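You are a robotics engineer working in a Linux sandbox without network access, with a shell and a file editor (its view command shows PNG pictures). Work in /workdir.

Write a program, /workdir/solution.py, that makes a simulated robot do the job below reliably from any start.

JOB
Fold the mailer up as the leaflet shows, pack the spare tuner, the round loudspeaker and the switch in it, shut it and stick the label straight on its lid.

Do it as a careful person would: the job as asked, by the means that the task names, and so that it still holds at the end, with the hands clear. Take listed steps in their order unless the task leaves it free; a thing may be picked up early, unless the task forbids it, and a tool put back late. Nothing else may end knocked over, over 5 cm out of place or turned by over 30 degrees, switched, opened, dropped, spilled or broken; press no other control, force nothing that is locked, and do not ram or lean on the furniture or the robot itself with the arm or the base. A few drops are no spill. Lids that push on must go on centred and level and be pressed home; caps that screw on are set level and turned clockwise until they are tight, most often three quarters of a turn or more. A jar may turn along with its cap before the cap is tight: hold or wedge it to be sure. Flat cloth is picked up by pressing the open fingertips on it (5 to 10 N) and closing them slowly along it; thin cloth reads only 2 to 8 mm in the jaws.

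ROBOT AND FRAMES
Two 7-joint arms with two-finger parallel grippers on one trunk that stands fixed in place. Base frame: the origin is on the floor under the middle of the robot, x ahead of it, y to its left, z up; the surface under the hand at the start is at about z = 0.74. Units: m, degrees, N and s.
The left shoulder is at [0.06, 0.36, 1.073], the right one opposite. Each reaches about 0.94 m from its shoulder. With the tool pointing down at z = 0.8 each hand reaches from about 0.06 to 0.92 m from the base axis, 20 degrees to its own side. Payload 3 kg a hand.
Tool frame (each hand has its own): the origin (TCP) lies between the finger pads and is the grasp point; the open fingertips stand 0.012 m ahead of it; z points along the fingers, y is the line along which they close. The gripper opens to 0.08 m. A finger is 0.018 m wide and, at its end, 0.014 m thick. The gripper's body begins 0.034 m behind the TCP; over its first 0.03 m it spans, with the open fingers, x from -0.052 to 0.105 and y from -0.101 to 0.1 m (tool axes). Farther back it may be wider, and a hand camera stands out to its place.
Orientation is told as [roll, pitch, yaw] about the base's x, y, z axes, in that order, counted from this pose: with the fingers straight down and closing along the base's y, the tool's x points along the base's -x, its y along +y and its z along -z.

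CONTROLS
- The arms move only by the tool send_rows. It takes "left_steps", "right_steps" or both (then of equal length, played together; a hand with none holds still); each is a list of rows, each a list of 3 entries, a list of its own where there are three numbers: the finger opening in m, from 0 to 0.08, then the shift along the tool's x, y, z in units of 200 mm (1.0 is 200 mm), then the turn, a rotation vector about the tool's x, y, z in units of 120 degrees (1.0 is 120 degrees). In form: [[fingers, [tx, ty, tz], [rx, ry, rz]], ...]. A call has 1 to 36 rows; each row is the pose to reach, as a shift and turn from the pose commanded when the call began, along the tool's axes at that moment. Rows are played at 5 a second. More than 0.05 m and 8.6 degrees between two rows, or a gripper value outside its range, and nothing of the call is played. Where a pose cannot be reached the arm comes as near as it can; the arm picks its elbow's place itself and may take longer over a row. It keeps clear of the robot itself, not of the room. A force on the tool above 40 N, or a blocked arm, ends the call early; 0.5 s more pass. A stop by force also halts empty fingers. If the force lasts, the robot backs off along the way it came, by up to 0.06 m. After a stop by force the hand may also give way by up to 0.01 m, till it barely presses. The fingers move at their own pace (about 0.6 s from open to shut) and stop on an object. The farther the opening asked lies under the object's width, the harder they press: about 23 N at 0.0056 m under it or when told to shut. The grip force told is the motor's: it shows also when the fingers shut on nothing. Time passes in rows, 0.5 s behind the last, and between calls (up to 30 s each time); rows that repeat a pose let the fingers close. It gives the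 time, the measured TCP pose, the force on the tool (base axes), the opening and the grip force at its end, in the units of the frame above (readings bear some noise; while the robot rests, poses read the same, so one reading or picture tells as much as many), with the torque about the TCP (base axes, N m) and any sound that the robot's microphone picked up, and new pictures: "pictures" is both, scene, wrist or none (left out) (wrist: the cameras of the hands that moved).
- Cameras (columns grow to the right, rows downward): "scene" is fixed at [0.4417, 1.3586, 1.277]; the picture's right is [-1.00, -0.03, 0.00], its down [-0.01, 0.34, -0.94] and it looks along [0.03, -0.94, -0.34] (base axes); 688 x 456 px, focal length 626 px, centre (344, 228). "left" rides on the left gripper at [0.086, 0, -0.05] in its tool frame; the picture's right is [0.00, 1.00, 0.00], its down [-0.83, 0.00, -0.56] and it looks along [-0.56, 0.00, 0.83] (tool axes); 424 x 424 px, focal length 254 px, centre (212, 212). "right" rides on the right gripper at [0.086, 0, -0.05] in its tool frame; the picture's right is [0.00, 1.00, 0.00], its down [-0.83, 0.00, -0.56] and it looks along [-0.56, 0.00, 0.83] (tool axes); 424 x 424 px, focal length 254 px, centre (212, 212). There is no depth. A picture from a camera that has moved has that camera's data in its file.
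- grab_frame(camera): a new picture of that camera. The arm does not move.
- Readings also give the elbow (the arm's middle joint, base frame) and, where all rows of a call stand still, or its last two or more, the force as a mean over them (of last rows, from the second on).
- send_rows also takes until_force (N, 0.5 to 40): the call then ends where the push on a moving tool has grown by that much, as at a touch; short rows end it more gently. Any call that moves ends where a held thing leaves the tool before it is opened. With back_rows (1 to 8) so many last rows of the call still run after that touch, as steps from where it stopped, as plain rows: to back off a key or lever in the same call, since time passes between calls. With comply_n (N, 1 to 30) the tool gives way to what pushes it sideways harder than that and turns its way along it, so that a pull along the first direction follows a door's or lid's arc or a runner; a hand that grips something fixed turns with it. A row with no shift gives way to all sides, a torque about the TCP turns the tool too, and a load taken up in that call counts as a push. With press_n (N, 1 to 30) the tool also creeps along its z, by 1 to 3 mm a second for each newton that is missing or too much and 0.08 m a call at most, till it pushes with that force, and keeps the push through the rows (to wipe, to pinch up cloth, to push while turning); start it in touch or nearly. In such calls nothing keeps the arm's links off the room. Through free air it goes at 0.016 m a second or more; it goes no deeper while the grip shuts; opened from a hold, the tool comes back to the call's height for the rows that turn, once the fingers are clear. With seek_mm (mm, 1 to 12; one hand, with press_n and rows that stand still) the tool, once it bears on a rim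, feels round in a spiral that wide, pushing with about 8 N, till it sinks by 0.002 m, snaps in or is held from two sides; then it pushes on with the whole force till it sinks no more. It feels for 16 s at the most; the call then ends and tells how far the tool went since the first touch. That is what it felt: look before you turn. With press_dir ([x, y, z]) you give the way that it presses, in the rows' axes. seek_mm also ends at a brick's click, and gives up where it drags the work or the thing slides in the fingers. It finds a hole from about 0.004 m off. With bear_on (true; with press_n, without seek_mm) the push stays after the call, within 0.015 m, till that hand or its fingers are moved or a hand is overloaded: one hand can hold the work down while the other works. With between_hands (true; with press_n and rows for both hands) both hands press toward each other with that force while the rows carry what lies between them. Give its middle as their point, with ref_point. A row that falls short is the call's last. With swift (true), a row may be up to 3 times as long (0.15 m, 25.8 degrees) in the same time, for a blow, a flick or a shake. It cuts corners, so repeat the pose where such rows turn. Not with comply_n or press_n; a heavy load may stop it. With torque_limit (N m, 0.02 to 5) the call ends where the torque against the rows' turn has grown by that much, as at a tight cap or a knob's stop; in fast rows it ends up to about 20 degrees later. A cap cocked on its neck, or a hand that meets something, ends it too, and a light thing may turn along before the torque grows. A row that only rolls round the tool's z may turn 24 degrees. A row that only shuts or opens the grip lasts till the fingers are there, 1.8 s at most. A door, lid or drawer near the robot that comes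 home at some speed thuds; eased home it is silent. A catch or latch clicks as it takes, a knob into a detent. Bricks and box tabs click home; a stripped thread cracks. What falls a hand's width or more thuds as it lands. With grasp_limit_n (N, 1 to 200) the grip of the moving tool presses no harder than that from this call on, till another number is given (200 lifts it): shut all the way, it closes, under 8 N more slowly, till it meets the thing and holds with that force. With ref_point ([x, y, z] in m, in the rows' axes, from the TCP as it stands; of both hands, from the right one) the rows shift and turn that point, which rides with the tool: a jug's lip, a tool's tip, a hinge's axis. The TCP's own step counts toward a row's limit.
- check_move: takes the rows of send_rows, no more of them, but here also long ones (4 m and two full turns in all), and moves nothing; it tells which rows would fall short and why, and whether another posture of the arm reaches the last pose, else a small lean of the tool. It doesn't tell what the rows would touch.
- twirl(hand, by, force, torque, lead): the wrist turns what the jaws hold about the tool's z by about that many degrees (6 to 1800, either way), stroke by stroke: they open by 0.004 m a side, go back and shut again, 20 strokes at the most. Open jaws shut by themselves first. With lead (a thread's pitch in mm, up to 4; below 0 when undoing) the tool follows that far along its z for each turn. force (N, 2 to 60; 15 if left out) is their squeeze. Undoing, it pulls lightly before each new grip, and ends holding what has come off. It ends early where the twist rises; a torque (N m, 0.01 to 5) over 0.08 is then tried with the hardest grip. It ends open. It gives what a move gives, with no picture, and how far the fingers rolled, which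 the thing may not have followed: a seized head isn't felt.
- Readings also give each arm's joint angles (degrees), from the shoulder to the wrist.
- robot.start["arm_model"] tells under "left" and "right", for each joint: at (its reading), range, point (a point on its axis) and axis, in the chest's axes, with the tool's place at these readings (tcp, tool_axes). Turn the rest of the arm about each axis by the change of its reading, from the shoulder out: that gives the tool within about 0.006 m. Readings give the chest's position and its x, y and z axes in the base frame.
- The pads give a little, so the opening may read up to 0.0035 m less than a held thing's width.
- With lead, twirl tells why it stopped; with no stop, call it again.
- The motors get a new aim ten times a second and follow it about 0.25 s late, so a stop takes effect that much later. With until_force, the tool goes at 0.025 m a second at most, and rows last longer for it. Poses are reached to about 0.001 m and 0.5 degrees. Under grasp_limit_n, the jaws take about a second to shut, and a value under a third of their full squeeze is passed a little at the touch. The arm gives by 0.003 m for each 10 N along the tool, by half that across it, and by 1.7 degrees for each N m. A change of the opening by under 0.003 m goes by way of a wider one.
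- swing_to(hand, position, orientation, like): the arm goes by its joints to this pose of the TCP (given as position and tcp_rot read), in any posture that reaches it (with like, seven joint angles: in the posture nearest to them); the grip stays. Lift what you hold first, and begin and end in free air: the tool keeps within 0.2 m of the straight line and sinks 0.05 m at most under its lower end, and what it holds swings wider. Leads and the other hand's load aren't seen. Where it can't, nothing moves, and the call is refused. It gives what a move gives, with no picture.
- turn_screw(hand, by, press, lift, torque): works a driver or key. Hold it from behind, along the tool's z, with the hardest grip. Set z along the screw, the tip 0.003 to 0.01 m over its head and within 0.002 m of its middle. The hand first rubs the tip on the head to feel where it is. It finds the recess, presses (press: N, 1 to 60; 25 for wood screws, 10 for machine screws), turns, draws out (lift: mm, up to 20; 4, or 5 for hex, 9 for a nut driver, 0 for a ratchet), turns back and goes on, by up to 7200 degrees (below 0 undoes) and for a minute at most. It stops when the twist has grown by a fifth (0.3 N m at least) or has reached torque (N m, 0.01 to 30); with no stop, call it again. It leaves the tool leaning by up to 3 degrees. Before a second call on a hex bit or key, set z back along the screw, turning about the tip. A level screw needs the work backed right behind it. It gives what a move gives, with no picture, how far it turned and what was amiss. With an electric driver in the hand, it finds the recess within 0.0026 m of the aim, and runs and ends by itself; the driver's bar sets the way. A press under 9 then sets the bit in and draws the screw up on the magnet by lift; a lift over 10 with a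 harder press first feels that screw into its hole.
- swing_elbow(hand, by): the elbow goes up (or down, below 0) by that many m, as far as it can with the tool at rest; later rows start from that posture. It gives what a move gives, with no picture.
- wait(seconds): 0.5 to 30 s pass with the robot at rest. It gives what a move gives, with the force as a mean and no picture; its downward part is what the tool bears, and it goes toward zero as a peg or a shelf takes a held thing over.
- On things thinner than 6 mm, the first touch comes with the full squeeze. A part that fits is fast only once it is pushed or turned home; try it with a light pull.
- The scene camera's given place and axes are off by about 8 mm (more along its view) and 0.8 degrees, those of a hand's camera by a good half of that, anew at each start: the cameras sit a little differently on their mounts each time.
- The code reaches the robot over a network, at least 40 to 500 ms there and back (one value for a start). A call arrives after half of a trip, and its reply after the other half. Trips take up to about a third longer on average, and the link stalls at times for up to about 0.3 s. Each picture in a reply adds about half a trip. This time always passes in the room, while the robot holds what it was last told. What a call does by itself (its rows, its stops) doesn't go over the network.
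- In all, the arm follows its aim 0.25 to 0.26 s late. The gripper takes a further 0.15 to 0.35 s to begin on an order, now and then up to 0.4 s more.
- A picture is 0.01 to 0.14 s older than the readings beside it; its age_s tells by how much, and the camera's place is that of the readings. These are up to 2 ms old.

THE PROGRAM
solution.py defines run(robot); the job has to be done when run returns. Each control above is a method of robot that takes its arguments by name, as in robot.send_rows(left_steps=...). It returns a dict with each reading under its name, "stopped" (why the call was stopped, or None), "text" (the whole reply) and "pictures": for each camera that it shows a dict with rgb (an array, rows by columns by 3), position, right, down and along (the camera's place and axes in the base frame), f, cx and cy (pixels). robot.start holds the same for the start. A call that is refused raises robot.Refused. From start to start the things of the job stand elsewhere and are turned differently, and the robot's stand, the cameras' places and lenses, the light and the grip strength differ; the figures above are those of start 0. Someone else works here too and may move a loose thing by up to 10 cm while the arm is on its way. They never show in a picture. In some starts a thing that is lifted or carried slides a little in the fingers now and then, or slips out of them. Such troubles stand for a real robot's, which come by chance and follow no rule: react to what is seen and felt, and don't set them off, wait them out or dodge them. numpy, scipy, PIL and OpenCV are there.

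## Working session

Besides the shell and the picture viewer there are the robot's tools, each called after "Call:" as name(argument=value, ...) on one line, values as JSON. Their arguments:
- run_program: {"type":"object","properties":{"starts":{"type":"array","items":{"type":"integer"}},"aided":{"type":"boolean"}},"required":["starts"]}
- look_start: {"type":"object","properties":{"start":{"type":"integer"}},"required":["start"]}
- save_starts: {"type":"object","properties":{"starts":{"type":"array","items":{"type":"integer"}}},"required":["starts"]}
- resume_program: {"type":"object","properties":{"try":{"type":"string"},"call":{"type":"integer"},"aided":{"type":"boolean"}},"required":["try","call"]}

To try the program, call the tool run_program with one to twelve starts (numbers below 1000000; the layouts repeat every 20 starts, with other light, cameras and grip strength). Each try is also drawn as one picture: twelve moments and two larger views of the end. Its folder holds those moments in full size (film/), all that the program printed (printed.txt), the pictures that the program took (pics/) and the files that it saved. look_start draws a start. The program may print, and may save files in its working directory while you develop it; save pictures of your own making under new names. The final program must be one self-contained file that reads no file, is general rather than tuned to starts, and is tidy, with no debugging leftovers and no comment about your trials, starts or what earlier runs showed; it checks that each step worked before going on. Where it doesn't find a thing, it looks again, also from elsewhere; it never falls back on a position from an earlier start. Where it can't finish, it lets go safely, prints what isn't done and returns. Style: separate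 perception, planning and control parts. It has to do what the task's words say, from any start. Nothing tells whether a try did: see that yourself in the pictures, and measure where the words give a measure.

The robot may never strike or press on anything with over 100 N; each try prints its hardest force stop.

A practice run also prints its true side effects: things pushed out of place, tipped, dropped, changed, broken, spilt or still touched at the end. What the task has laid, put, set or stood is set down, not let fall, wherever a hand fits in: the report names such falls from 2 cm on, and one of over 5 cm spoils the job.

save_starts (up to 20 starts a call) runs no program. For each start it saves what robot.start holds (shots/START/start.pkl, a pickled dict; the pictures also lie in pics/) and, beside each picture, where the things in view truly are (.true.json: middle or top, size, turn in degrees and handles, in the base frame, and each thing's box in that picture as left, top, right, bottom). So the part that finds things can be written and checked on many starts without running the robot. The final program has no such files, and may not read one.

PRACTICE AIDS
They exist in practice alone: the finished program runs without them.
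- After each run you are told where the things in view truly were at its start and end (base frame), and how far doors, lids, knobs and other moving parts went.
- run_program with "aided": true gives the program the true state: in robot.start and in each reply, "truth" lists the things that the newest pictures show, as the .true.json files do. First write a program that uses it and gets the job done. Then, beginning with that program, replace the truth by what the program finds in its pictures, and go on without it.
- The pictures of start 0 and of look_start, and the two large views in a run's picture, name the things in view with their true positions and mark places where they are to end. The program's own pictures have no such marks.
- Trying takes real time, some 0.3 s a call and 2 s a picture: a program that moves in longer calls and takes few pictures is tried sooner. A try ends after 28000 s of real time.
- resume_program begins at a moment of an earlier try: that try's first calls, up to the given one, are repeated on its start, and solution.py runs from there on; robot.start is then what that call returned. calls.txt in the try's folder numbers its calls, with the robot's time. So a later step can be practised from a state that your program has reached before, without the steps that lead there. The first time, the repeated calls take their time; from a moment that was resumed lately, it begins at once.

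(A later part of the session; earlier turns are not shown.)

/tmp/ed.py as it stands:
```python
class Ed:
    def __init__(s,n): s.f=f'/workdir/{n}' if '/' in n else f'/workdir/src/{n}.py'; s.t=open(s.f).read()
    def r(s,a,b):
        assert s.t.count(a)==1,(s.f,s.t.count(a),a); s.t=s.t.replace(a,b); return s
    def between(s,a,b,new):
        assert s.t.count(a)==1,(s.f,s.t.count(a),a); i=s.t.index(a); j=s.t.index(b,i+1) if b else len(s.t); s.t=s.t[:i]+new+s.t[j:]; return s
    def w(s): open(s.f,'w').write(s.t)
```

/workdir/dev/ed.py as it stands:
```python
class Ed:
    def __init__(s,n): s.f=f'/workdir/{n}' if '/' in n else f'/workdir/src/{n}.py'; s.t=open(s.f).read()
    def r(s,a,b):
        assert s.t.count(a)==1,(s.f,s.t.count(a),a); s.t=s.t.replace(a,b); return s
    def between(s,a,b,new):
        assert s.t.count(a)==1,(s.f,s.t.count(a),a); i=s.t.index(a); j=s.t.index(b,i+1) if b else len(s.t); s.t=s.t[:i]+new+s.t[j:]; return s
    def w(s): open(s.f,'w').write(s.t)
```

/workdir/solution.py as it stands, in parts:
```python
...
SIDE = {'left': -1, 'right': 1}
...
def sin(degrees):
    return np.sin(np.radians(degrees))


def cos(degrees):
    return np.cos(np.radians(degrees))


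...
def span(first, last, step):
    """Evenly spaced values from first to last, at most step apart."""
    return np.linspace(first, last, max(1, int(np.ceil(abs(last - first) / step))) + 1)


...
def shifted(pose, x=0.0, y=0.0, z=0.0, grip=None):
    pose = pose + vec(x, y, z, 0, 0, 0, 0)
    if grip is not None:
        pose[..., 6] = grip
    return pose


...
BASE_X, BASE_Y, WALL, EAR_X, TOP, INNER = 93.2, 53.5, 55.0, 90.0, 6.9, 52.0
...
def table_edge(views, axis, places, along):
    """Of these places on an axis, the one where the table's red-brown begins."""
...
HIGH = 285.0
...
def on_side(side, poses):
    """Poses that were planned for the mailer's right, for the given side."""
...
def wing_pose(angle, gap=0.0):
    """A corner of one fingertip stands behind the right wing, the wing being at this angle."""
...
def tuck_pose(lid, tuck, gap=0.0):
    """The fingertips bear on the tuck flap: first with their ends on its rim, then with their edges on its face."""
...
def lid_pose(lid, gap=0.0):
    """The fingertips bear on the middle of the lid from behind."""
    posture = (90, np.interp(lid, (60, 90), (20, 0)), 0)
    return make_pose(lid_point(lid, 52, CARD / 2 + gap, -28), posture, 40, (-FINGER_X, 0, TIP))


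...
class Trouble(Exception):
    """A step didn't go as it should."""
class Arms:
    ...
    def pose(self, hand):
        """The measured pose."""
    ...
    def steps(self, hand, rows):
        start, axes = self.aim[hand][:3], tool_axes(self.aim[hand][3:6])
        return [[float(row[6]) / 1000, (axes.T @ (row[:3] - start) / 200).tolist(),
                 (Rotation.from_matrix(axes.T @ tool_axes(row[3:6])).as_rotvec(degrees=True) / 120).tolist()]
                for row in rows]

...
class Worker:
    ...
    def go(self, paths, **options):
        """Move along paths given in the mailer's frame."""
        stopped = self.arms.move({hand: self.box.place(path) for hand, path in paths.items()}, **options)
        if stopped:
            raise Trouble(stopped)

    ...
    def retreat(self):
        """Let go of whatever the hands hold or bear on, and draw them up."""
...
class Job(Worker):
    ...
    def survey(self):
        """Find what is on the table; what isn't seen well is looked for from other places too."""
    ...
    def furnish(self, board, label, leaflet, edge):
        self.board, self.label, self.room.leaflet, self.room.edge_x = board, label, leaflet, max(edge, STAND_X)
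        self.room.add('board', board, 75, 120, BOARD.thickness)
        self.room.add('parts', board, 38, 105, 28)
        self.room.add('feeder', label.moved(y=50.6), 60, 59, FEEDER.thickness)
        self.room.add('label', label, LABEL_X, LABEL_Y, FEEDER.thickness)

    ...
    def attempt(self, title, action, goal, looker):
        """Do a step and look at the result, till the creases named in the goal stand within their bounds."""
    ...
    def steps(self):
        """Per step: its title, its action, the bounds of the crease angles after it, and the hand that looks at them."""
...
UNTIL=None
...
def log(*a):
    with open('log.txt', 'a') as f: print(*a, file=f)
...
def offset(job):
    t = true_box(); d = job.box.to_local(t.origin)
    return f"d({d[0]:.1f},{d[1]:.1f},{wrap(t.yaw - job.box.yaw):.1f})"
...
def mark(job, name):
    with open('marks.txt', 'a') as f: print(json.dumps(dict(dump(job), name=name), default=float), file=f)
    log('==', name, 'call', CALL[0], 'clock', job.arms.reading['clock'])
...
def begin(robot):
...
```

```bash
cd /workdir; cat src/plan.py | sed -n '1,225p'
```

```text
TIP, FINGER_X = 12.3, 8.6
HIGH = 285.0
REPOSTURE = 12.0
STAND_X = 215.0
BACK_CHAIN = TUCK_Y + TUCK - BASE_Y
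HAND_BODY = np.array([(x, y, -34) for x in (-18, 18) for y in (-101, -50, 50, 101)]
                     + [(x, y, -34) for x in (-52, 70, 105) for y in (-17, 17)]
                     + [(0, -103, -100), (0, 103, -100), (105, 0, -70)]
                     + [(46 * cos(a), 46 * sin(a), z) for a in range(0, 360, 90) for z in (-140, -215)])


def hand_points(poses):
    """The corners of the fingers, the gripper's body and the camera at these poses."""
    points = []
    for pose in poses:
        fingers = [(x, side * (pose[6] / 2 + thickness), z)
                   for x in (-FINGER_X, FINGER_X) for side in (-1, 1) for thickness, z in ((14, TIP), (26, -30))]
        points.append(pose[:3] + np.r_[HAND_BODY, fingers] @ tool_axes(pose[3:6]).T)
    return np.concatenate(points)


def card_points(angles):
    """Points along the rims of the mailer's panels, in its own frame."""
    return Thing(MAILER, Frame((0, 0, 0), 0), angles).rims()[::4, 0]


class Room:
    """What stands round the mailer: blocks on the table, the leaflet, the wall on the right, the table's near edge."""

    def __init__(self, wall_y):
        self.blocks, self.leaflet, self.wall_y, self.edge_x = {}, None, wall_y, STAND_X

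    def add(self, name, frame, half_x, half_y, height):
        self.blocks[name] = Frame((*frame.origin[:2], TABLE), frame.yaw), vec(half_x, half_y, height)

    def clearance(self, points):
        """How far each point is from the nearest obstacle; below zero inside of one."""
        distance = points[..., 1] - self.wall_y
        for frame, size in self.blocks.values():
            beyond = np.abs(frame.to_local(points)) - size
            distance = np.minimum(distance, np.linalg.norm(np.maximum(beyond, 0), axis=-1) + np.minimum(beyond.max(-1), 0))
        if self.leaflet is not None:
            x, y, z = np.moveaxis(self.leaflet.to_local(points), -1, 0)
            face = np.maximum(z * cos(LEAFLET_SLOPE) - y * sin(LEAFLET_SLOPE), z - 268)
            distance = np.minimum(distance, np.maximum(face, np.maximum(np.abs(x) - 215, y - 280)))
        return distance

    def crowding(self, points, origins, yaw):
        """For each origin of the mailer, a cost that rises as its points near an obstacle or its base the table's edge."""
        placed = origins[:, None] + points @ yaw_matrix(yaw).T
        gap = np.minimum(self.clearance(placed), np.maximum(placed[..., 0] - STAND_X + 20, placed[..., 2] - TABLE)).min(1)
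        margin = origins[:, 0] - BASE_X * abs(cos(yaw)) - BASE_Y * abs(sin(yaw)) - self.edge_x
        return 20 * np.logaddexp(0, -gap / 5) + 10 * np.logaddexp(0, -margin / 5)

    def drag_path(self, points, start, goal):
        """Frames that take the mailer with these points from start to goal, clear of what stands round it."""
        shift, swing = goal.origin - start.origin, wrap(goal.yaw - start.yaw)
        count = int(max(np.linalg.norm(shift) / 30, abs(swing) / 10)) + 1
        shares = np.r_[0, 0, np.linspace(0, 1, count + 1), 1, 1]
        offsets = np.stack(np.meshgrid(span(-150, 150, 15), span(-150, 150, 15), 0), -1).reshape(-1, 3)
        detours = ((offsets[:, None] - offsets) ** 2).sum(2) / 50 ** 2
        direct = np.linalg.norm(offsets, axis=1).argmin()
        costs, choices = np.where(np.arange(len(offsets)) == direct, 0, np.inf), []
        for share in shares[1:]:
            choices.append((costs + detours).argmin(1))
            costs = (costs + detours).min(1) + self.crowding(points, start.origin + share * shift + offsets,
                                                             start.yaw + share * swing)
        frames, chosen = [], direct
        for share, choice in zip(shares[:0:-1], choices[::-1]):
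            frames.append(Frame(start.origin + share * shift + offsets[chosen], start.yaw + share * swing))
            chosen = choice[chosen]
        return frames[::-1]


# Balls that fill an arm: along the forearm, across the wrist, and in the hand (their centres in the tool's frame).
HAND_BALLS = np.array([(0, 0, -207), (0, 0, -150), (0, -82, -88), (0, 0, -70), (0, 82, -88), (87, 0, -58), (0, 0, -15)])
BALLS = vec(65, 60, 55, 50, 50, 55, 55, 55, 58, 48, 28, 40, 28, 24, 40)


def gap_between(arms, others, hands=False):
    """For each outline of one arm, its gap to the outlines of the other; hand against hand counts only if asked."""
    gaps = np.linalg.norm(arms[:, None, :, None] - others[:, None], axis=4) - BALLS - BALLS[:, None]
    if not hands:
        gaps[..., -6:, -6:] = np.inf
    return gaps.min((1, 2, 3))


def wrist_middle(hand, point):
    """The azimuth in the middle of what the wrist can turn to, with the tool at this point."""
    return bearing(np.asarray(point[:2]) - SHOULDER[hand]) + (225.0 if hand == 'right' else 135.0)


class ArmModel:
    """An arm's kinematics in the base frame, from the model that the robot tells at the start."""

    def __init__(self, start, hand):
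        model, chest = start['arm_model'][hand], np.array(start['chest axes']).T
        origin = np.array(start['chest position'])
        self.hand = hand
        self.at, self.limits = np.array(model['at']), np.array(model['range'])
        self.points = 1000 * (np.array(model['point']) @ chest.T + origin)
        self.axes = np.array(model['axis']) @ chest.T
        self.tcp = 1000 * (chest @ model['tcp'] + origin)
        self.tool = chest @ np.array(model['tool_axes']).T

    def forward(self, joints):
        """For rows of joint angles: the joints' points with the TCP behind them, their axes, the tool's axes."""
        count = len(joints)
        rotation, shift, points, axes = np.tile(np.eye(3), (count, 1, 1)), np.zeros((count, 3)), [], []
        for k, (point, axis) in enumerate(zip(self.points, self.axes)):
            own = Rotation.from_rotvec(np.outer(np.radians(joints[:, k] - self.at[k]), axis)).as_matrix()
            points.append(rotation @ point + shift)
            axes.append(rotation @ axis)
            rotation = rotation @ own
            shift = points[-1] - rotation @ point
        return np.stack(points + [rotation @ self.tcp + shift], 1), np.stack(axes, 1), rotation @ self.tool

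    def outline(self, joints):
        """For rows of joint angles: the centres of the BALLS."""
        points, axes, tool = self.forward(np.atleast_2d(joints))
        wrist, tcp = points[:, 4], points[:, 7]
        return np.concatenate([np.linspace(points[:, 3], wrist, 6, axis=1),
                               wrist[:, None] + axes[:, 5, None] * vec(-80, 80)[:, None],
                               tcp[:, None] + HAND_BALLS @ tool.transpose(0, 2, 1)], 1)

    def approach(self, joints, pose, rounds):
        """Move by the least joint motion towards a pose, as the robot does; also gives points, Jacobians, misfits."""
        for _ in range(rounds):
            points, axes, tool = self.forward(joints)
            jacobian = np.concatenate([np.cross(axes, points[:, 7:] - points[:, :7]) / 1000, axes], 2)
            error = np.c_[(pose[:3] - points[:, 7]) / 1000,
                          Rotation.from_matrix(tool_axes(pose[3:6]) @ tool.transpose(0, 2, 1)).as_rotvec()]
            square = jacobian.transpose(0, 2, 1) @ jacobian + 1e-4 * np.eye(6)
            step = np.degrees(jacobian @ np.linalg.solve(square, error[..., None]))[..., 0]
            joints = joints + step / np.maximum(1, np.abs(step).max(1, keepdims=True) / 30)
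        return joints, points, jacobian, np.linalg.norm(error, axis=1)

    def strain(self, joints, points, jacobian, misfit, other, room):
        """How near each posture is to joint limits, singular poses, the other arm and the room."""
        margin = np.minimum(joints - self.limits[:, 0], self.limits[:, 1] - joints).min(1)
        weakest = np.linalg.svd(jacobian, compute_uv=False)[:, -1]
        balls = self.outline(joints)
        apart = np.full(len(joints), np.inf) if other is None else gap_between(balls, other)
        folded = (np.linalg.norm(balls - self.points[0], axis=2) - BALLS)[:, 5:].min(1)
        across = (np.linalg.norm(balls[..., :2] - SHOULDER[OTHER[self.hand]], axis=2) - BALLS).min(1)
        return np.c_[np.exp(np.minimum(9, (9 - margin) / 5)), np.exp((0.05 - weakest) / 0.025),
                     np.exp((15 - apart) / 15) + np.exp(np.minimum(9, -apart / 5)),
                     np.exp((room.wall_y + 130 - points[:, 2:7, 1].min(1)) / 12),
                     np.exp((20 - (room.clearance(balls) - BALLS)[:, :10].min(1)) / 10),
                     np.exp((1130 - points[:, 3, 2]) / 40), np.exp((170 + SIDE[self.hand] * points[:, 3, 1]) / 40),
                     np.exp((172 - folded) / 12) + np.exp((105 - across) / 10),
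                     np.abs(joints[:, 2]) / 400 + np.exp((np.abs(joints[:, 4]) - 145) / 20), 200 * misfit]

    def halfway(self, first, last):
        """A pose, with its joint angles, on the way between two postures, up and away from the trunk."""
        joints = (first + last)[None] / 2
        ends = self.forward(np.array([first, last]))[0][:, 7]
        tool = self.forward(joints)[2][0]
        point = np.r_[max(ends[:, 0].mean(), 480), ends[:, 1].mean(), ends[:, 2].max() + 20 + 70 * np.hypot(*tool[:2, 2])]
        pose = np.r_[point, posture_of(tool), 0]
        return pose, self.approach(joints, pose, 12)[0][0]

    def postures(self, poses, other, room, start=None):
        """The arm's ways of following the poses, the easiest first: the strain, and the joint angles along the way."""
        random = np.random.default_rng(0)
        heading = SIDE[self.hand] * bearing(poses[0][:2] - self.points[0, :2])
        swivel = random.uniform(-50, 90, 90)
        seeds = np.c_[heading - swivel, random.uniform(-10, 45, 90), swivel, np.full(90, 130),
                      random.uniform(-140, 140, 90), random.uniform(-15, 80, 90), random.uniform(-200, 110, 90)]
        track, worst = [wrap(self.approach(seeds if start is None else start[None], poses[0], 25)[0], self.limits.mean(1))], 0
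        for pose in dense(poses):
            state = self.approach(track[-1], pose, 3)
            track.append(state[0])
            worst = np.maximum(worst, self.strain(*state, other, room))
        track, ways = np.stack(track[1:], 1), []
        for k in worst.sum(1).argsort():
            if len(ways) < 4 and all(np.abs(track[k, 0] - joints[0]).max() > 25 for _, joints in ways):
                ways.append((worst[k].sum(), track[k]))
        self.worst = worst[worst.sum(1).argmin()]
        return ways


def stage_strain(room, models, stage):
    """The least strain with which the hands, one after the other, take up their work: {hand: poses}."""
    (first, poses), *rest = stage.items()
    options = []
    for strain, joints in models[first].postures(from_above(poses), None, room):
        if options and strain > min(options) - 1:
            break
        beside = models[first].outline(joints[-1])
        more = sum(models[hand].postures(from_above(poses), beside, room)[0][0] for hand, poses in rest)
        options.append(strain + more)
    return min(options)


def dense(poses, step=35.0, angle=12.0):
    """The path with poses put in between, each azimuth reached the short way round."""
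    out = [np.array(poses[0], float)]
    for pose in poses[1:]:
        pose = np.r_[pose[:3], wrap(pose[3], out[-1][3]), pose[4:]]
        change = pose - out[-1]
        count = int(np.ceil(max(np.linalg.norm(change[:3]) / step, np.linalg.norm(change[3:6]) / angle, 1e-6)))
        out.extend(np.linspace(out[-1], pose, count + 1)[1:])
    return np.array(out)


def raised(pose, height):
    return np.r_[pose[:2], max(pose[2], height), pose[3:]]


def from_above(poses):
    return np.array([raised(poses[0], TABLE + HIGH), *poses])


def on_side(side, poses):
    """Poses that were planned for the mailer's right, for the given side."""
    poses = np.array(poses, float)
    if side == 'left':
        poses[..., [0, 5]] *= -1
        poses[..., 3] = 180 - poses[..., 3]
    return poses
```

```bash
cd /workdir; cat src/plan.py | sed -n '250,533p'; cat dev/build.py
```

```text
def droop(posture, grip):
    """How far the fingertips' lowest corner is under their middle."""
    return np.abs(tool_axes(posture)[2, :2]) @ (FINGER_X - 1, grip / 2 + 13)


def press_pose(x, y, posture, grip, z=CARD):
    """The fingertips stand over this place, their lowest corner at this height."""
    return make_pose((x, y, z + droop(posture, grip)), posture, grip, (0, 0, TIP))


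def arc_point(crease, outward, angle, radius, under):
    """A point of a panel that stands at this angle, `under` below the middle of the card."""
    reach = radius * cos(angle) + under * sin(angle)
    return vec(crease[0] + outward[0] * reach, crease[1] + outward[1] * reach,
               CARD / 2 + radius * sin(angle) - under * cos(angle))


def push_pose(crease, outward, length, angle, posture, grip, gap=0.0, depth=9.0):
    """The fingers' narrow side pushes a panel from behind: at its rim while it is low, then on its face."""
    axes = tool_axes(posture)
    face = -np.sign(axes[:2, 0] @ outward)
    slope = bearing((-axes[:2, 2] @ outward, -axes[2, 2]))
    if angle <= slope:
        point, at = arc_point(crease, outward, angle, length, CARD / 2), (face * (FINGER_X + gap), 0, TIP - depth)
    else:
        point, at = arc_point(crease, outward, angle, length - depth, CARD / 2 + gap), (face * FINGER_X, 0, TIP)
    return make_pose(point, posture, grip, at)


def prise_pose(angle, radius, x, azimuth):
    """The edges of the fingertips bear on the front wall's rim, the wall being at this angle."""
    point = arc_point((x, -BASE_Y), (0, -1), angle, radius, CARD / 2)
    return make_pose(point, (azimuth, 0, 0), 0, (FINGER_X * sin(azimuth), 0, TIP))


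def wall_sweep(x, azimuth):
    return np.array([push_pose((x, -BASE_Y), vec(0, -1), 54.5, angle, (azimuth, 0, 0), 0, -2) for angle in span(14, 140, 8)])


def prise_ways():
    """Ways to prise the front wall: where one hand holds the blank down, and the other's path."""
    ways = ((28, -90, 14, (90, 17, 0)), (55, -90, 27, (90, 17, 0)), (40, 90, -10, (90, 19, 0)),
            (40, -90, -6, (-90, -30, 0)), (40, 90, -3, (-90, -30, 0)))
    return [(press_pose(way * aside, 27, posture, 80),
             [shifted(prise_pose(0, 60, way * x, azimuth), z=6), shifted(prise_pose(45, 50, way * x, azimuth), y=5)])
            for x, azimuth, aside, posture in ways for way in (1, -1)]


def sweep_ways():
    """Ways to push the front wall over: where one hand holds the blank down, and the other's path."""
    return [(press_pose(way * aside, 130, (90, 8, 0), 80), [shifted(sweep[0], y=-10), *sweep[::4]])
            for x, azimuth, aside in ((28, -90, 14), (55, -90, 27), (40, 90, -10)) for way in (1, -1)
            for sweep in [wall_sweep(way * x, azimuth)]]


def share_out(room, models, box, ways):
    """What it costs to hold with either hand in each of these ways: {(hand, number of the way): cost}."""
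    costs = {}
    for k, (hold, path) in enumerate(ways):
        cost = room.crowding(hand_points([hold, *path]), box.origin[None], box.yaw)[0] + 0.4 * (k // 2)
        for hand in HANDS:
            costs[hand, k] = cost + stage_strain(room, models, {hand: box.place([hold]), OTHER[hand]: box.place(path)})
    log('   lifter', sorted((round(float(c), 1), *k) for k, c in costs.items())[:4])
    return costs


def ear_pose(wall, angle, gap=0.0):
    """One finger of the open hand stands behind the right ear of a wall, the ear being at this angle."""
    way = -1 if wall == 'front' else 1
    along, push = vec(cos(angle), -way * sin(angle)), vec(-sin(angle), -way * cos(angle))
    if wall == 'front':
        hinge, posture, height = vec(EAR_X, -BASE_Y), (-90, 0, 0), 26
    else:
        hinge = vec(EAR_X, BASE_Y + np.interp(angle, (0, 40, 90, 160), (6, 0, 0, 8)))
        posture = [np.interp(angle, (0, 20, 80, 160), values)
                   for values in ((-32, -45, -90, -85), (24, 22, 18, 24), (0, 0, 0, 6))]
        height = np.interp(angle, (0, 90), (26, 30))
    radius = np.interp(angle, (0, 45, 90, 135), (39, 35, 34, 37))
    middle = hinge + radius * along - (gap + CARD / 2 + np.abs(push) @ (8.0, 8.6)) * push
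    return make_pose((*middle, height), posture, 80, (0, 47, 6))


def rolled(pose, angle):
    """A pose whose camera side faces right, rolled with the box about the right crease."""
    crease = vec(BASE_X, 0, CARD / 2)
    return np.r_[crease + turn((0, 1, 0), angle) @ (pose[:3] - crease), pose[3], pose[4] + angle, pose[5:]]


def flap_pose(angle, gap=0.0):
    """The shut fingers stand behind the rim of the right flap, the flap being at this angle."""
    rim = arc_point((BASE_X, 0), (1, 0), angle, 114, CARD / 2)
    return make_pose(rim, (-90, 0, 0), 0, (0, 14 + gap, TIP - 11))


def roll_pose(angle, grip, pitch=0.0):
    """The inner finger has pushed the right inner wall over by this angle; the outer one stands outside."""
    crease = vec(BASE_X - TOP * sin(angle / 2), 0, CARD / 2 + WALL + TOP * cos(angle / 2))
    along, outside = vec(-sin(angle), 0, cos(angle)), vec(cos(angle), 0, sin(angle))
    point = crease + 42 * along + outside * CARD / 2
    return make_pose(point, (-90, pitch, 0), grip, (0, grip / 2 + np.interp(angle, (80, 100), (13, 1)), TIP))


def pinch_pose(z):
    return make_pose((BASE_X - 3.5, -2, z), (-90, 4, 12), 0)


def front_hold(hand, x, lean):
    """The open jaws stand astride the front wall, towards the hand's own side."""
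    return on_side(hand, make_pose((x, -BASE_Y, 42), (0, lean, 0), 44))


def side_hold(hand):
    return on_side(hand, make_pose((BASE_X - 3.5, -28, 42), (-90, 22, 0), 34))


def back_wall_pose(angle, gap=0.0):
    """The shut fingers stand behind the tuck flap's rim, the back wall being at this angle."""
    rim = arc_point((-50, BASE_Y), (0, 1), angle, BACK_CHAIN, CARD / 2 + gap)
    return make_pose(rim, (180, 15, 0), 0, (0, -14, TIP - 14))


# Per part: its width in the jaws, how high over its bottom the fingertips stand, the hand's posture in the mailer,
# and the grips: the camera's side as seen from the part, the jaws' place along the part, the part's place in the mailer.
PARTS = {
    'loudspeaker': dict(width=33, over=10, posture=(-90, 12, 0), grips=[(a, 0, (8, 9)) for a in (180, 135, 225, 90)]),
    'tuner': dict(width=40, over=5, posture=(-90, 0, -14), grips=[(0, 17, (-46.5, -8)), (180, -17, (-46.5, -8))]),
    'switch': dict(width=23, over=6, posture=(-90, 0, 14), grips=[(180, 0, (52.5, -25)), (0, 6, (52.5, -14))]),
}

WAY_IN = [make_pose((-255, -40, 94), (-90, 0, 0), 60), make_pose((0, 0, 94), (-90, 0, 0), 60)]


def carry_path(hand, name, grip, part, box):
    """In the mailer's frame: from a look at the part down round it, low over the table and the wall, to the mailer's floor."""
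    width, over, posture, grips = PARTS[name].values()
    facing, along, (x, y) = grips[grip]
    point = part.frame.to_base((along, 0, over + max(part.angles.get('lift', 0), 0)))
    azimuth = wrap(part.frame.yaw + facing, wrist_middle(hand, point))
    pick = make_pose(point, (azimuth, posture[1], 0), min(80, width + 34), (0, 0, TIP))
    away = np.r_[point[:2] - SHOULDER[hand], 0]
    distance = np.linalg.norm(away)
    cramp = np.clip(305 - distance, 0, 80)  # Close to the shoulder, the wrist is kept out by a lean and by slanting ways.
    pick = swung(pick, point, np.cross((0, 0, 1), away) / distance, cramp / 4)
    pick[2:4] = pick[2] + max(0, droop(pick[3:6], pick[6]) + 1.5 - over), wrap(pick[3], azimuth)
    out = away[:2] * cramp / distance
    look, near, pick, lifted = box.local([shifted(pick, *0.7 * out, 90, 80), shifted(pick, *0.1 * out, 40),
                                          pick, shifted(pick, *0.5 * out)])
    if posture[2]:
        inward = np.sign(x) * width / 2
        place = make_pose((x - inward, y - along * cos(facing), CARD + 0.5), posture, pick[6], (0, inward, TIP + over))
    else:
        place = raised(make_pose((x, y, CARD + over), posture, pick[6], (0, 0, TIP)), 28.5)
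    place[3] = wrap(place[3] + box.yaw, wrist_middle(hand, box.origin)) - box.yaw
    side = np.sign(pick[0])
    low = max(62, pick[2] + 25) if side < 0 else 110
    beside = np.r_[side * 255, -40, low, place[3:]]
    corner = np.r_[side * max(abs(lifted[0]), 255), lifted[1], low, 0.7 * pick[3:] + 0.3 * place[3:]]
    return np.array([look, near, pick, raised(lifted, low), *np.linspace(corner, beside, 3),
                     np.r_[side * 200, -40, 94, place[3:]], raised(place, 94), place])


def part_grips(room, models, name, part, box):
    """The ways to carry a part, the easiest first: the hand and the grip."""
    options = []
    for hand in HANDS:
        for grip in range(len(PARTS[name]['grips'])):
            poses = from_above(box.place(carry_path(hand, name, grip, part, box)))
            options.append((models[hand].postures(poses, None, room)[0][0] + 0.1 * grip + 2 * (hand == 'right'), hand, grip))
        if min(options)[0] < 3:
            break
    log('   part grips', [(round(float(c), 1), *r) for c, *r in sorted(options)[:3]])
    return [option[1:] for option in sorted(options)]


def in_the_way(box, point):
    """Whether the open mailer would meet a hand that reaches down to this point."""
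    x, y = np.abs(box.to_local(point)[0]), box.to_local(point)[1]
    return np.hypot(max(x - 127, 0), y - 56) < 125 or np.hypot(max(x - BASE_X, 0), max(abs(y) - BASE_Y, 0)) < 70


def lid_point(lid, along, outside=0.0, x=0.0, tuck=None):
    """A point of the lid, which leans forward by `lid`; with the tuck flap's angle, a point of that flap."""
    point, angle = vec(x, BASE_Y, CARD / 2 + WALL), lid
    if tuck is not None:
        point, angle = lid_point(lid, TUCK_Y - LID_Y, x=x), lid + tuck
    return point + along * vec(0, -sin(angle), cos(angle)) + outside * vec(0, cos(angle), sin(angle))


def wing_pose(angle, gap=0.0):
    """A corner of one fingertip stands behind the right wing, the wing being at this angle."""
    hinge = lid_point(np.interp(angle, (0, 20, 60, 100, 160), (0, 5, 4, 0, -6)), 58, x=WING_X)
    along, outside = vec(cos(angle), -sin(angle), 0), vec(sin(angle), cos(angle), 0)
    radius = np.interp(angle, (0, 45), (31, 36))
    posture = [np.interp(angle, (0, 30, 160), values) for values in ((-5, -15, -85), (32, 31, 26), (0, 1, 8))]
    return make_pose(hinge + radius * along + (gap + CARD / 2) * outside, posture, 80, (-FINGER_X, 54, TIP))


def fork_pose(angle, grip):
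    """The jaws stand loosely round the right end of the tuck flap, and lean forward by this angle."""
    crease = lid_point(0, 0, x=50, tuck=0)
    return swung(make_pose(crease + (0, 0, 10), (0, 12, 0), grip, (0, 0, TIP)), crease, (1, 0, 0), angle)


# The angles of the lid and of the tuck flap on the way down: pushed by the flap alone, then with a hand on each.
TUCK_ALONE = [(0, 34), (1, 45), (3, 60), (5, 70), (8, 80), (14, 85), (20, 88), (28, 90), (36, 92)]
TUCK_GUIDED = [(36, 92), (44, 102), (50, 114), (56, 116), (62, 115), (68, 112)]


def tuck_pose(lid, tuck, gap=0.0):
    """The fingertips bear on the tuck flap: first with their ends on its rim, then with their edges on its face."""
    angle = lid + tuck
    pitch = np.interp(angle, (105, 165), (15, 30))
    radius = np.interp(angle, (105, 106, 165), (TUCK, TUCK - FINGER_X, 31))
    at = (-FINGER_X if angle > 105.5 else 0, 0, TIP + gap)
    return make_pose(lid_point(lid, radius, CARD / 2, 28, tuck), (-90, pitch, 0), 40, at)


def lid_pose(lid, gap=0.0):
    """The fingertips bear on the middle of the lid from behind."""
    posture = (90, np.interp(lid, (60, 90), (20, 0)), 0)
    return make_pose(lid_point(lid, 52, CARD / 2 + gap, -28), posture, 40, (-FINGER_X, 0, TIP))


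LABEL_PLACE = Frame((15, 0, LID_TOP), 0)


def label_pose(slope, swing, grip, bend):
    """In the label's frame: the lower pad, sloping and swung to the left, meets the near edge, bent up by `bend`."""
    edge = vec(0, -11 - 22 * cos(bend), 22 * sin(bend))
    pose = make_pose(edge, (0, 0, 90 - slope), grip, (0, grip / 2, 0))
    axes = tool_axes(pose[3:6])
    pose = swung(pose, pose[:3] + (TIP - 7) * axes[:, 2], axes[:, 1], abs(swing))
    return on_side('right' if swing >= 0 else 'left', pose)


def label_approach(slope, swing):
    """In the label's frame: the lower pad passes under the jutting edge, and bends it up till it lies between the jaws."""
    wide = (10 + 16 * sin(slope)) / cos(slope)
    under = label_pose(slope, swing, wide, 0)
    bending = [shifted(label_pose(slope, swing, wide, bend), y=2 - bend / 15) for bend in (0, 10, 18)]
    deeper = 2.5 - abs(swing) / 25
    return np.array([shifted(under, y=-22, z=20), shifted(under, y=-22, z=-3), shifted(under, z=-3), *bending,
                     shifted(label_pose(slope, swing, 16, 18), y=1),
                     shifted(label_pose(slope, swing, 0, slope), y=deeper * cos(slope), z=-deeper * sin(slope), grip=14)])


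def label_work(hand, swing):
    """In the mailer's frame: where one hand lays the label on the lid, and where the other presses it on."""
    slope = np.interp(abs(swing), (0, 30, 50), (36, 39, 46))
    pose = LABEL_PLACE.place(shifted(label_pose(slope, swing, 16, 20), y=-2, z=9, grip=0))
    return {hand: [shifted(pose, y=20, z=45), pose],
            OTHER[hand]: [LABEL_PLACE.place(press_pose(0, 14, (90 - swing / 2, 28, 0), 14, 1))]}


def label_path(slope, swing, label):
    """In the base frame: from well clear of the trunk to the label's edge, up from the feeder, and back."""
    before, taken = label.place(label_approach(slope, swing)[[1, -1]])
    clear = np.r_[max(before[0], 500), max(before[1], -330), TABLE + 190, before[3:]]
    return np.array([clear, raised(before, TABLE + 150), before, taken, raised(taken, TABLE + 150), clear])


def label_grips(room, models, label, box):
    """The ways to hold the label, the easiest first: the hand, its slope and its swing."""
    options = []
    for hand in HANDS:
        for size, slopes in ((0.1, (34, 44, 54)), (30, (37, 46, 56)), (50, (46, 56))):
            for swing in (size, -size):
                work = {who: box.place(poses) for who, poses in label_work(hand, swing).items()}
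                laying = stage_strain(room, models, work)
                for slope in slopes:
                    path = label_path(slope, swing, label)
                    cost = models[hand].postures(from_above(path), None, room)[0][0] + laying + REPOSTURE
                    if cost < 50:
                        cost = min(cost, stage_strain(room, models, {**work, hand: np.r_[path, work[hand]]}))
                    options.append((cost + slope / 20 + (size / 40) ** 3, hand, slope, swing))
    log('   label grips', [(round(float(c), 1), *r) for c, *r in sorted(options)[:5]])
    return [option[1:] for option in sorted(options)[:8]]


def view_pose(target, distance, posture):
    """The hand's camera looks at the target with the part of its picture that the fingers leave free."""
    return make_pose(target, posture, 80, vec(86, 0, -50) + distance * vec(-sin(22), 0, cos(22)))
import sys,json,glob
# build.py tail.py [until=title] [run:start:title ...]
tail=sys.argv[1]; sts=[]; until=None
for a in sys.argv[2:]:
    if a.startswith('until='): until=a[6:]; continue
    r,s,t=a.split(':'); d=glob.glob(f'/workdir/runs/{int(r):03d}_start{s}')+glob.glob(f'/workdir/runs/{int(r):03d}_start{s}_*'); d=d[0]
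    st=[json.loads(l) for l in open(d+'/marks.txt') if t in json.loads(l)['name']][0]; sts.append(st)
    print('resume',d.replace('/workdir/',''),st['call'],st['name'])
parts=[open(f'/workdir/src/{n}.py').read() for n in('geom','percep','plan','ctl','steps')]
src=''.join(parts)+f'\nSTATES={sts!r}\nUNTIL={until!r}\n'+open('/workdir/dev/dbg.py').read()+open(tail).read()
compile(src,'s','exec'); open('/workdir/solution.py','w').write(src)
```

```bash
cd /workdir; grep -n "ndimage\|INNER" src/*.py dev/dbg.py | cut -c1-140; cat > /tmp/e2.py <<'EOF'
exec(open('/workdir/dev/ed.py').read())
Ed('geom').r("from scipy import ndimage, optimize","from scipy import optimize").r("BASE_X, BASE_Y, WALL, EAR_X, TOP, INNER = 93.2, 53.5, 55.0, 90.0, 6.9, 52.0","BASE_X, BASE_Y, WALL, EAR_X, TOP = 93.2, 53.5, 55.0, 90.0, 6.9").w()
EOF
python /tmp/e2.py; python dev/final.py; awk 'length>128{print NR": "$0}' solution.py; sed -n 1,30p solution.py
```

```text
src/geom.py:7:from scipy import ndimage, optimize
src/geom.py:112:BASE_X, BASE_Y, WALL, EAR_X, TOP, INNER = 93.2, 53.5, 55.0, 90.0, 6.9, 52.0
once: []
unknown: set() set()
2025 lines; long: [1342, 1440, 1778, 1825]
1342:         points = [self.box.origin + (350 * cos(angle), -SIDE[hand] * 350 * sin(angle), HIGH + 30) for angle in (105, 90, 120, 70)]
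1440:                 self.furnish(*(thing.frame for thing in things), table_edge(wide + close, 0, span(190, 420, 4), span(-400, 500, 10)))
1778:         path = on_side(side, [shifted(wing_pose(0, 14), x=20), wing_pose(0, 14), *[wing_pose(angle) for angle in span(0, 160, 8)]])
1825:             self.go({'right': [tuck_pose(*stage) for stage in part], 'left': [lid_pose(lid) for lid, _ in part]}, speed=40, rest=2)
"""Folds the mailer, packs the tuner, the loudspeaker and the switch, shuts the lid and sticks the label on it.

The hand cameras find things by fitting their outlines. Folded card springs back, so every crease is bent past its
angle and held for a while. For each fold one hand drags the mailer to where both arms have room, and holds it while
the other hand works. Each step is checked by sight, touch or sound, and is done again if it didn't work.

Lengths are in mm, angles in degrees and forces in N. A pose is [x, y, z, azimuth, pitch, roll, grip].
"""
import re
from contextlib import suppress
from functools import partial

import cv2
import numpy as np
from scipy import optimize
from scipy.spatial.transform import Rotation

# ----------------------------------------------------------------------------------------------------------------------
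# Geometry
# ----------------------------------------------------------------------------------------------------------------------

TABLE = 740.0
HANDS = ('left', 'right')
SIDE = {'left': -1, 'right': 1}
OTHER = {'left': 'right', 'right': 'left'}
SHOULDER = {'left': (60.0, 360.0), 'right': (60.0, -360.0)}
FLIP = np.diag([1.0, -1.0, -1.0])


def vec(*values):
```

```bash
cd /workdir; cat > /tmp/e3.py <<'EOF'
exec(open('/workdir/dev/ed.py').read())
e=Ed('steps')
e.r("""        points = [self.box.origin + (350 * cos(angle), -SIDE[hand] * 350 * sin(angle), HIGH + 30) for angle in (105, 90, 120, 70)]
""","""        points = [self.box.origin + (350 * cos(angle), -SIDE[hand] * 350 * sin(angle), HIGH + 30)
                  for angle in (105, 90, 120, 70)]
""")
e.r("""                self.furnish(*(thing.frame for thing in things), table_edge(wide + close, 0, span(190, 420, 4), span(-400, 500, 10)))
""","""                edge = table_edge(wide + close, 0, span(190, 420, 4), span(-400, 500, 10))
                self.furnish(*(thing.frame for thing in things), edge)
""")
e.r("""        path = on_side(side, [shifted(wing_pose(0, 14), x=20), wing_pose(0, 14), *[wing_pose(angle) for angle in span(0, 160, 8)]])
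""","""        start = wing_pose(0, 14)
        path = on_side(side, [shifted(start, x=20), start, *[wing_pose(angle) for angle in span(0, 160, 8)]])
""")
e.r("""            self.go({'right': [tuck_pose(*stage) for stage in part], 'left': [lid_pose(lid) for lid, _ in part]}, speed=40, rest=2)
""","""            paths = {'right': [tuck_pose(*stage) for stage in part], 'left': [lid_pose(lid) for lid, _ in part]}
            self.go(paths, speed=40, rest=2)
""")
e.w()
EOF
python /tmp/e3.py; python dev/final.py; cp solution.py /tmp/final_a.py
cat > dev/t2.py <<'EOF'
def run(robot):
    job = begin(robot); steps = job.steps(); names = [s[0] for s in steps]
    orig, flag = job.press, []
    def press(hand, pose, n=20.0):
        orig(hand, pose, n)
        if hand == 'left' and pose[0] < -180 and not flag:
            flag.append(1); raise Trouble('test of the retry')
    job.press = press
    try:
        job.survey()
        if TRUTH: log('   survey', offset(job))
        for s in steps:
            mark(job, s[0])
            if UNTIL and UNTIL in s[0]: return
            job.attempt(*s)
        mark(job, 'end')
    except Trouble as e:
        log('GAVE UP', e)
    job.retreat()
EOF
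python dev/build.py dev/t2.py "until=fold the left ears"
```

```text
once: []
unknown: set() set()
2029 lines; long: []
```

Call:
run_program(starts=[58,45,46,49], aided=true)

```text
start 58: the program ran to its end; ended at 532 s after 218 calls; force stops 3, the hardest at 40 N; side effects: none; picture: runs/091_start58/film.png
truly, at the start (base frame, m): mailer middle [0.438, 0.041, 0.741], turned -98.0 degrees; spare tuner middle [0.67, 0.503, 0.753], turned 65.0 degrees; mailer inside top [0.442, 0.041, 0.743], turned -98.0 degrees; round loudspeaker middle [0.641, 0.428, 0.757], turned -25.0 degrees; switch middle [0.608, 0.355, 0.755], turned -25.0 degrees; label middle [0.537, -0.276, 0.815], turned -89.0 degrees; order board middle [0.641, 0.428, 0.743], turned -25.0 degrees; mailer left inner wall middle [0.463, 0.222, 0.741], turned to 0.0 degrees (shut 90.0, open 0.0); mailer left wall top middle [0.459, 0.192, 0.741], turned to 0.0 degrees (shut 90.0, open 0.0); mailer right lid wing middle [0.584, -0.082, 0.741], turned to 0.0 degrees (shut 90.0, open 0.0); mailer right back ear middle [0.501, -0.082, 0.741], turned to 0.0 degrees (shut 90.0, open 0.0); label feeder middle [0.587, -0.276, 0.777], turned -89.0 degrees; mailer left outer wall middle [0.455, 0.161, 0.741], turned to -0.0 degrees (shut 90.0, open 0.0); mailer lid middle [0.597, 0.019, 0.741], turned to -0.0 degrees (shut 90.0, open 0.0); mailer back wall middle [0.519, 0.03, 0.741], turned to -0.0 degrees (shut 90.0, open 0.0); mailer right outer wall middle [0.422, -0.078, 0.741], turned to -0.0 degrees (shut 90.0, open 0.0)
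truly, at the end (base frame, m): mailer middle [0.525, 0.106, 0.741], turned -80.0 degrees; spare tuner middle [0.67, 0.503, 0.753], turned 65.0 degrees; mailer inside top [0.529, 0.107, 0.743], turned -80.0 degrees; round loudspeaker middle [0.641, 0.428, 0.757], turned -25.0 degrees; switch middle [0.608, 0.355, 0.755], turned -25.0 degrees; label middle [0.537, -0.276, 0.815], turned -89.0 degrees; mailer tuck flap middle [0.635, 0.125, 0.915], turned to 1.3 degrees (shut 90.0, open 0.0); mailer right lid wing middle [0.629, 0.021, 0.844], turned to 0.1 degrees (shut 90.0, open 0.0); mailer lid middle [0.611, 0.121, 0.843], turned to 0.5 degrees (shut 90.0, open 0.0); mailer right back ear middle [0.579, 0.026, 0.774], turned to 94.9 degrees (shut 90.0, open 0.0); mailer right front ear middle [0.507, 0.014, 0.77], turned to 95.7 degrees (shut 90.0, open 0.0); mailer left lid wing middle [0.594, 0.222, 0.844], turned to 0.2 degrees (shut 90.0, open 0.0); mailer back wall middle [0.586, 0.117, 0.768], turned to 70.9 degrees (shut 90.0, open 0.0); mailer front wall middle [0.469, 0.096, 0.769], turned to 83.3 degrees (shut 90.0, open 0.0); mailer right outer wall middle [0.546, -0.013, 0.742], turned to 0.1 degrees (shut 90.0, open 0.0); mailer right wall top middle [0.551, -0.044, 0.742], turned to 0.0 degrees (shut 90.0, open 0.0)
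truly, parts that move: mailer left inner wall turns from 90 (shut) to 0 (open) degrees: 0 at the start, 0 to 0.2 on the way, 0.1 at the end; mailer left wall top turns from 90 (shut) to 0 (open) degrees: 0 at the start, -0.2 to 0 on the way, -0.2 at the end; mailer right lid wing turns from 90 (shut) to 0 (open) degrees: 0 at the start, 0 to 1 on the way, 0.1 at the end; mailer right back ear turns from 90 (shut) to 0 (open) degrees: 0 at the start, -1.2 to 160.6 on the way, 94.9 at the end; mailer left outer wall turns from 90 (shut) to 0 (open) degrees: -0 at the start, -0 to 0.2 on the way, 0.1 at the end; mailer lid turns from 90 (shut) to 0 (open) degrees: -0 at the start, -0 to 12.7 on the way, 0.5 at the end; mailer back wall turns from 90 (shut) to 0 (open) degrees: -0 at the start, -0.1 to 79.7 on the way, 70.9 at the end; mailer right outer wall turns from 90 (shut) to 0 (open) degrees: -0 at the start, -0 to 2.4 on the way, 0.1 at the end
raise the back wall: test of the retry

start 45: the program ran to its end; ended at 459 s after 191 calls; force stops 1, the hardest at 40 N; side effects: none; picture: runs/091_start45/film.png
truly, at the start (base frame, m): mailer middle [0.461, -0.034, 0.741], turned -64.0 degrees; spare tuner middle [0.737, 0.243, 0.753], turned -43.0 degrees; mailer inside top [0.464, -0.033, 0.743], turned -64.0 degrees; round loudspeaker middle [0.675, 0.294, 0.757], turned -133.0 degrees; switch middle [0.616, 0.347, 0.755], turned -133.0 degrees; label middle [0.522, -0.421, 0.815], turned -99.0 degrees; mailer right inner wall middle [0.541, -0.198, 0.741], turned to 0.0 degrees (shut 90.0, open 0.0); mailer right wall top middle [0.527, -0.171, 0.741], turned to 0.0 degrees (shut 90.0, open 0.0); mailer right outer wall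 middle [0.514, -0.143, 0.741], turned to -0.0 degrees (shut 90.0, open 0.0); mailer right back ear middle [0.582, -0.101, 0.741], turned to 0.0 degrees (shut 90.0, open 0.0); mailer right front ear middle [0.439, -0.171, 0.741], turned to -0.0 degrees (shut 90.0, open 0.0); mailer right lid wing middle [0.65, -0.055, 0.741], turned to 0.0 degrees (shut 90.0, open 0.0); label feeder middle [0.571, -0.429, 0.777], turned -99.0 degrees; mailer left inner wall middle [0.38, 0.129, 0.741], turned to 0.0 degrees (shut 90.0, open 0.0); mailer left back ear middle [0.482, 0.102, 0.741], turned to 0.0 degrees (shut 90.0, open 0.0); mailer left lid wing middle [0.56, 0.128, 0.741], turned to 0.0 degrees (shut 90.0, open 0.0)
truly, at the end (base frame, m): mailer middle [0.479, -0.029, 0.741], turned -90.0 degrees; spare tuner middle [0.737, 0.243, 0.753], turned -43.0 degrees; mailer inside top [0.483, -0.029, 0.743], turned -90.0 degrees; round loudspeaker middle [0.675, 0.294, 0.757], turned -133.0 degrees; switch middle [0.616, 0.347, 0.755], turned -133.0 degrees; label middle [0.522, -0.421, 0.815], turned -99.0 degrees; mailer tuck flap middle [0.59, -0.029, 0.915], turned to 1.4 degrees (shut 90.0, open 0.0); mailer right lid wing middle [0.566, -0.131, 0.844], turned to 0.4 degrees (shut 90.0, open 0.0); mailer lid middle [0.566, -0.029, 0.843], turned to 0.6 degrees (shut 90.0, open 0.0); mailer right back ear middle [0.518, -0.117, 0.774], turned to 94.7 degrees (shut 90.0, open 0.0); mailer left lid wing middle [0.567, 0.073, 0.844], turned to 0.2 degrees (shut 90.0, open 0.0); mailer right front ear middle [0.445, -0.117, 0.77], turned to 94.2 degrees (shut 90.0, open 0.0); mailer back wall middle [0.541, -0.029, 0.768], turned to 71.1 degrees (shut 90.0, open 0.0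); mailer front wall middle [0.422, -0.029, 0.769], turned to 83.2 degrees (shut 90.0, open 0.0); mailer right outer wall middle [0.479, -0.15, 0.742], turned to 0.0 degrees (shut 90.0, open 0.0); mailer right wall top middle [0.478, -0.181, 0.742], turned to 0.0 degrees (shut 90.0, open 0.0)
truly, parts that move: mailer right inner wall turns from 90 (shut) to 0 (open) degrees: 0 at the start, 0 to 0 on the way, -0 at the end; mailer right wall top turns from 90 (shut) to 0 (open) degrees: 0 at the start, 0 to 0 on the way, 0 at the end; mailer right outer wall turns from 90 (shut) to 0 (open) degrees: -0 at the start, -0 to 2.3 on the way, 0 at the end; mailer right back ear turns from 90 (shut) to 0 (open) degrees: 0 at the start, -1.2 to 160.4 on the way, 94.7 at the end; mailer right front ear turns from 90 (shut) to 0 (open) degrees: -0 at the start, -6.7 to 158.5 on the way, 94.2 at the end; mailer right lid wing turns from 90 (shut) to 0 (open) degrees: 0 at the start, 0 to 0.7 on the way, 0.4 at the end; mailer left inner wall turns from 90 (shut) to 0 (open) degrees: 0 at the start, 0 to 0.1 on the way, 0.1 at the end; mailer left back ear turns from 90 (shut) to 0 (open) degrees: 0 at the start, -3.3 to 0.1 on the way, -1.1 at the end
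raise the back wall: test of the retry

start 46: the program ran to its end; ended at 473 s after 202 calls; force stops 2, the hardest at 40 N; side effects: none; picture: runs/091_start46/film.png
truly, at the start (base frame, m): mailer middle [0.381, -0.037, 0.741], turned -117.0 degrees; spare tuner middle [0.29, 0.206, 0.753], turned -135.0 degrees; mailer inside top [0.384, -0.039, 0.743], turned -117.0 degrees; label middle [0.424, -0.388, 0.815], turned -81.0 degrees; mailer right lid wing middle [0.478, -0.201, 0.741], turned to 0.0 degrees (shut 90.0, open 0.0); mailer lid middle [0.523, -0.11, 0.741], turned to -0.0 degrees (shut 90.0, open 0.0); mailer tuck flap middle [0.591, -0.145, 0.741], turned to -0.0 degrees (shut 90.0, open 0.0); mailer right back ear middle [0.4, -0.174, 0.741], turned to 0.0 degrees (shut 90.0, open 0.0); mailer back wall middle [0.453, -0.074, 0.741], turned to -0.0 degrees (shut 90.0, open 0.0); label feeder middle [0.474, -0.38, 0.777], turned -81.0 degrees; mailer leaflet middle [0.733, -0.048, 0.873], turned -79.0 degrees; mailer left lid wing middle [0.571, -0.02, 0.741], turned to 0.0 degrees (shut 90.0, open 0.0); mailer right outer wall middle [0.325, -0.144, 0.741], turned to -0.0 degrees (shut 90.0, open 0.0); mailer right wall top middle [0.311, -0.172, 0.741], turned to 0.0 degrees (shut 90.0, open 0.0); mailer right inner wall middle [0.297, -0.199, 0.741], turned to 0.0 degrees (shut 90.0, open 0.0); mailer left back ear middle [0.503, 0.028, 0.741], turned to 0.0 degrees (shut 90.0, open 0.0)
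truly, at the end (base frame, m): mailer middle [0.481, 0.031, 0.741], turned -100.0 degrees; spare tuner middle [0.29, 0.206, 0.753], turned -135.0 degrees; mailer inside top [0.485, 0.03, 0.743], turned -100.0 degrees; round loudspeaker middle [0.344, 0.266, 0.757], turned 135.0 degrees; switch middle [0.4, 0.323, 0.755], turned 135.0 degrees; label middle [0.424, -0.388, 0.815], turned -81.0 degrees; mailer tuck flap middle [0.583, 0.013, 0.917], turned to 1.4 degrees (shut 90.0, open 0.0); mailer right lid wing middle [0.545, -0.084, 0.845], turned to 0.6 degrees (shut 90.0, open 0.0); mailer lid middle [0.563, 0.016, 0.844], turned to 0.6 degrees (shut 90.0, open 0.0); mailer right back ear middle [0.504, -0.063, 0.773], turned to 94.3 degrees (shut 90.0, open 0.0); mailer left lid wing middle [0.581, 0.117, 0.845], turned to 0.2 degrees (shut 90.0, open 0.0); mailer right front ear middle [0.433, -0.049, 0.77], turned to 96.5 degrees (shut 90.0, open 0.0); mailer back wall middle [0.541, 0.02, 0.768], turned to 73.3 degrees (shut 90.0, open 0.0); order board middle [0.344, 0.266, 0.743], turned 135.0 degrees; mailer leaflet middle [0.733, -0.048, 0.873], turned -79.0 degrees; mailer front wall middle [0.425, 0.041, 0.769], turned to 83.3 degrees (shut 90.0, open 0.0)
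truly, parts that move: mailer right lid wing turns from 90 (shut) to 0 (open) degrees: 0 at the start, 0 to 0.7 on the way, 0.6 at the end; mailer lid turns from 90 (shut) to 0 (open) degrees: -0 at the start, -0 to 13 on the way, 0.6 at the end; mailer tuck flap turns from 90 (shut) to 0 (open) degrees: -0 at the start, -0 to 2.5 on the way, 1.4 at the end; mailer right back ear turns from 90 (shut) to 0 (open) degrees: 0 at the start, -1.2 to 158.8 on the way, 94.3 at the end; mailer back wall turns from 90 (shut) to 0 (open) degrees: -0 at the start, -0.1 to 79.9 on the way, 73.3 at the end; mailer left lid wing turns from 90 (shut) to 0 (open) degrees: 0 at the start, 0 to 0.2 on the way, 0.2 at the end; mailer right outer wall turns from 90 (shut) to 0 (open) degrees: -0 at the start, -0 to 2.4 on the way, 0 at the end; mailer right wall top turns from 90 (shut) to 0 (open) degrees: 0 at the start, 0 to 0 on the way, 0 at the end
raise the back wall: test of the retry

start 49: the program ran to its end; ended at 485 s after 201 calls; force stops 0; side effects: none; picture: runs/091_start49/film.png
truly, at the start (base frame, m): mailer middle [0.345, 0.073, 0.741], turned -83.0 degrees; spare tuner middle [0.432, 0.495, 0.753], turned 65.0 degrees; mailer inside top [0.349, 0.074, 0.743], turned -83.0 degrees; round loudspeaker middle [0.402, 0.42, 0.757], turned -25.0 degrees; switch middle [0.369, 0.347, 0.755], turned -25.0 degrees; label middle [0.432, -0.363, 0.815], turned -104.0 degrees; order board middle [0.402, 0.42, 0.743], turned -25.0 degrees; mailer right back ear middle [0.438, -0.03, 0.741], turned to 0.0 degrees (shut 90.0, open 0.0); mailer right outer wall middle [0.36, -0.047, 0.741], turned to -0.0 degrees (shut 90.0, open 0.0); mailer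 right wall top middle [0.363, -0.078, 0.741], turned to 0.0 degrees (shut 90.0, open 0.0); mailer right inner wall middle [0.367, -0.108, 0.741], turned to 0.0 degrees (shut 90.0, open 0.0); mailer right lid wing middle [0.517, -0.009, 0.741], turned to 0.0 degrees (shut 90.0, open 0.0); mailer back wall middle [0.426, 0.083, 0.741], turned to -0.0 degrees (shut 90.0, open 0.0); mailer right front ear middle [0.28, -0.049, 0.741], turned to -0.0 degrees (shut 90.0, open 0.0); mailer lid middle [0.504, 0.092, 0.741], turned to -0.0 degrees (shut 90.0, open 0.0); mailer front wall middle [0.265, 0.063, 0.741], turned to 0.0 degrees (shut 90.0, open 0.0)
truly, at the end (base frame, m): mailer middle [0.51, 0.108, 0.741], turned -100.0 degrees; spare tuner middle [0.432, 0.495, 0.753], turned 65.0 degrees; mailer inside top [0.514, 0.107, 0.743], turned -100.0 degrees; round loudspeaker middle [0.402, 0.42, 0.757], turned -25.0 degrees; switch middle [0.369, 0.347, 0.755], turned -25.0 degrees; label middle [0.432, -0.363, 0.815], turned -104.0 degrees; mailer tuck flap middle [0.614, 0.09, 0.917], turned to 1.3 degrees (shut 90.0, open 0.0); mailer right lid wing middle [0.576, -0.007, 0.845], turned to 0.9 degrees (shut 90.0, open 0.0); mailer lid middle [0.593, 0.093, 0.844], turned to 0.5 degrees (shut 90.0, open 0.0); mailer right back ear middle [0.533, 0.014, 0.773], turned to 93.3 degrees (shut 90.0, open 0.0); mailer left lid wing middle [0.611, 0.194, 0.845], turned to 0.2 degrees (shut 90.0, open 0.0); order board middle [0.402, 0.42, 0.743], turned -25.0 degrees; mailer right front ear middle [0.462, 0.027, 0.77], turned to 95.8 degrees (shut 90.0, open 0.0); mailer back wall middle [0.571, 0.097, 0.768], turned to 73.0 degrees (shut 90.0, open 0.0); mailer front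 wall middle [0.455, 0.117, 0.769], turned to 83.5 degrees (shut 90.0, open 0.0); mailer right outer wall middle [0.49, -0.012, 0.742], turned to 0.0 degrees (shut 90.0, open 0.0)
truly, parts that move: mailer right back ear turns from 90 (shut) to 0 (open) degrees: 0 at the start, -1.2 to 157 on the way, 93.3 at the end; mailer right outer wall turns from 90 (shut) to 0 (open) degrees: -0 at the start, -0 to 2.4 on the way, 0 at the end; mailer right wall top turns from 90 (shut) to 0 (open) degrees: 0 at the start, 0 to 0 on the way, -0 at the end; mailer right inner wall turns from 90 (shut) to 0 (open) degrees: 0 at the start, 0 to 0 on the way, -0 at the end; mailer right lid wing turns from 90 (shut) to 0 (open) degrees: 0 at the start, 0 to 1 on the way, 0.9 at the end; mailer back wall turns from 90 (shut) to 0 (open) degrees: -0 at the start, -0.1 to 79.9 on the way, 73 at the end; mailer right front ear turns from 90 (shut) to 0 (open) degrees: -0 at the start, -7.2 to 161.5 on the way, 95.8 at the end; mailer lid turns from 90 (shut) to 0 (open) degrees: -0 at the start, -0.1 to 13.1 on the way, 0.5 at the end
raise the back wall: test of the retry
```

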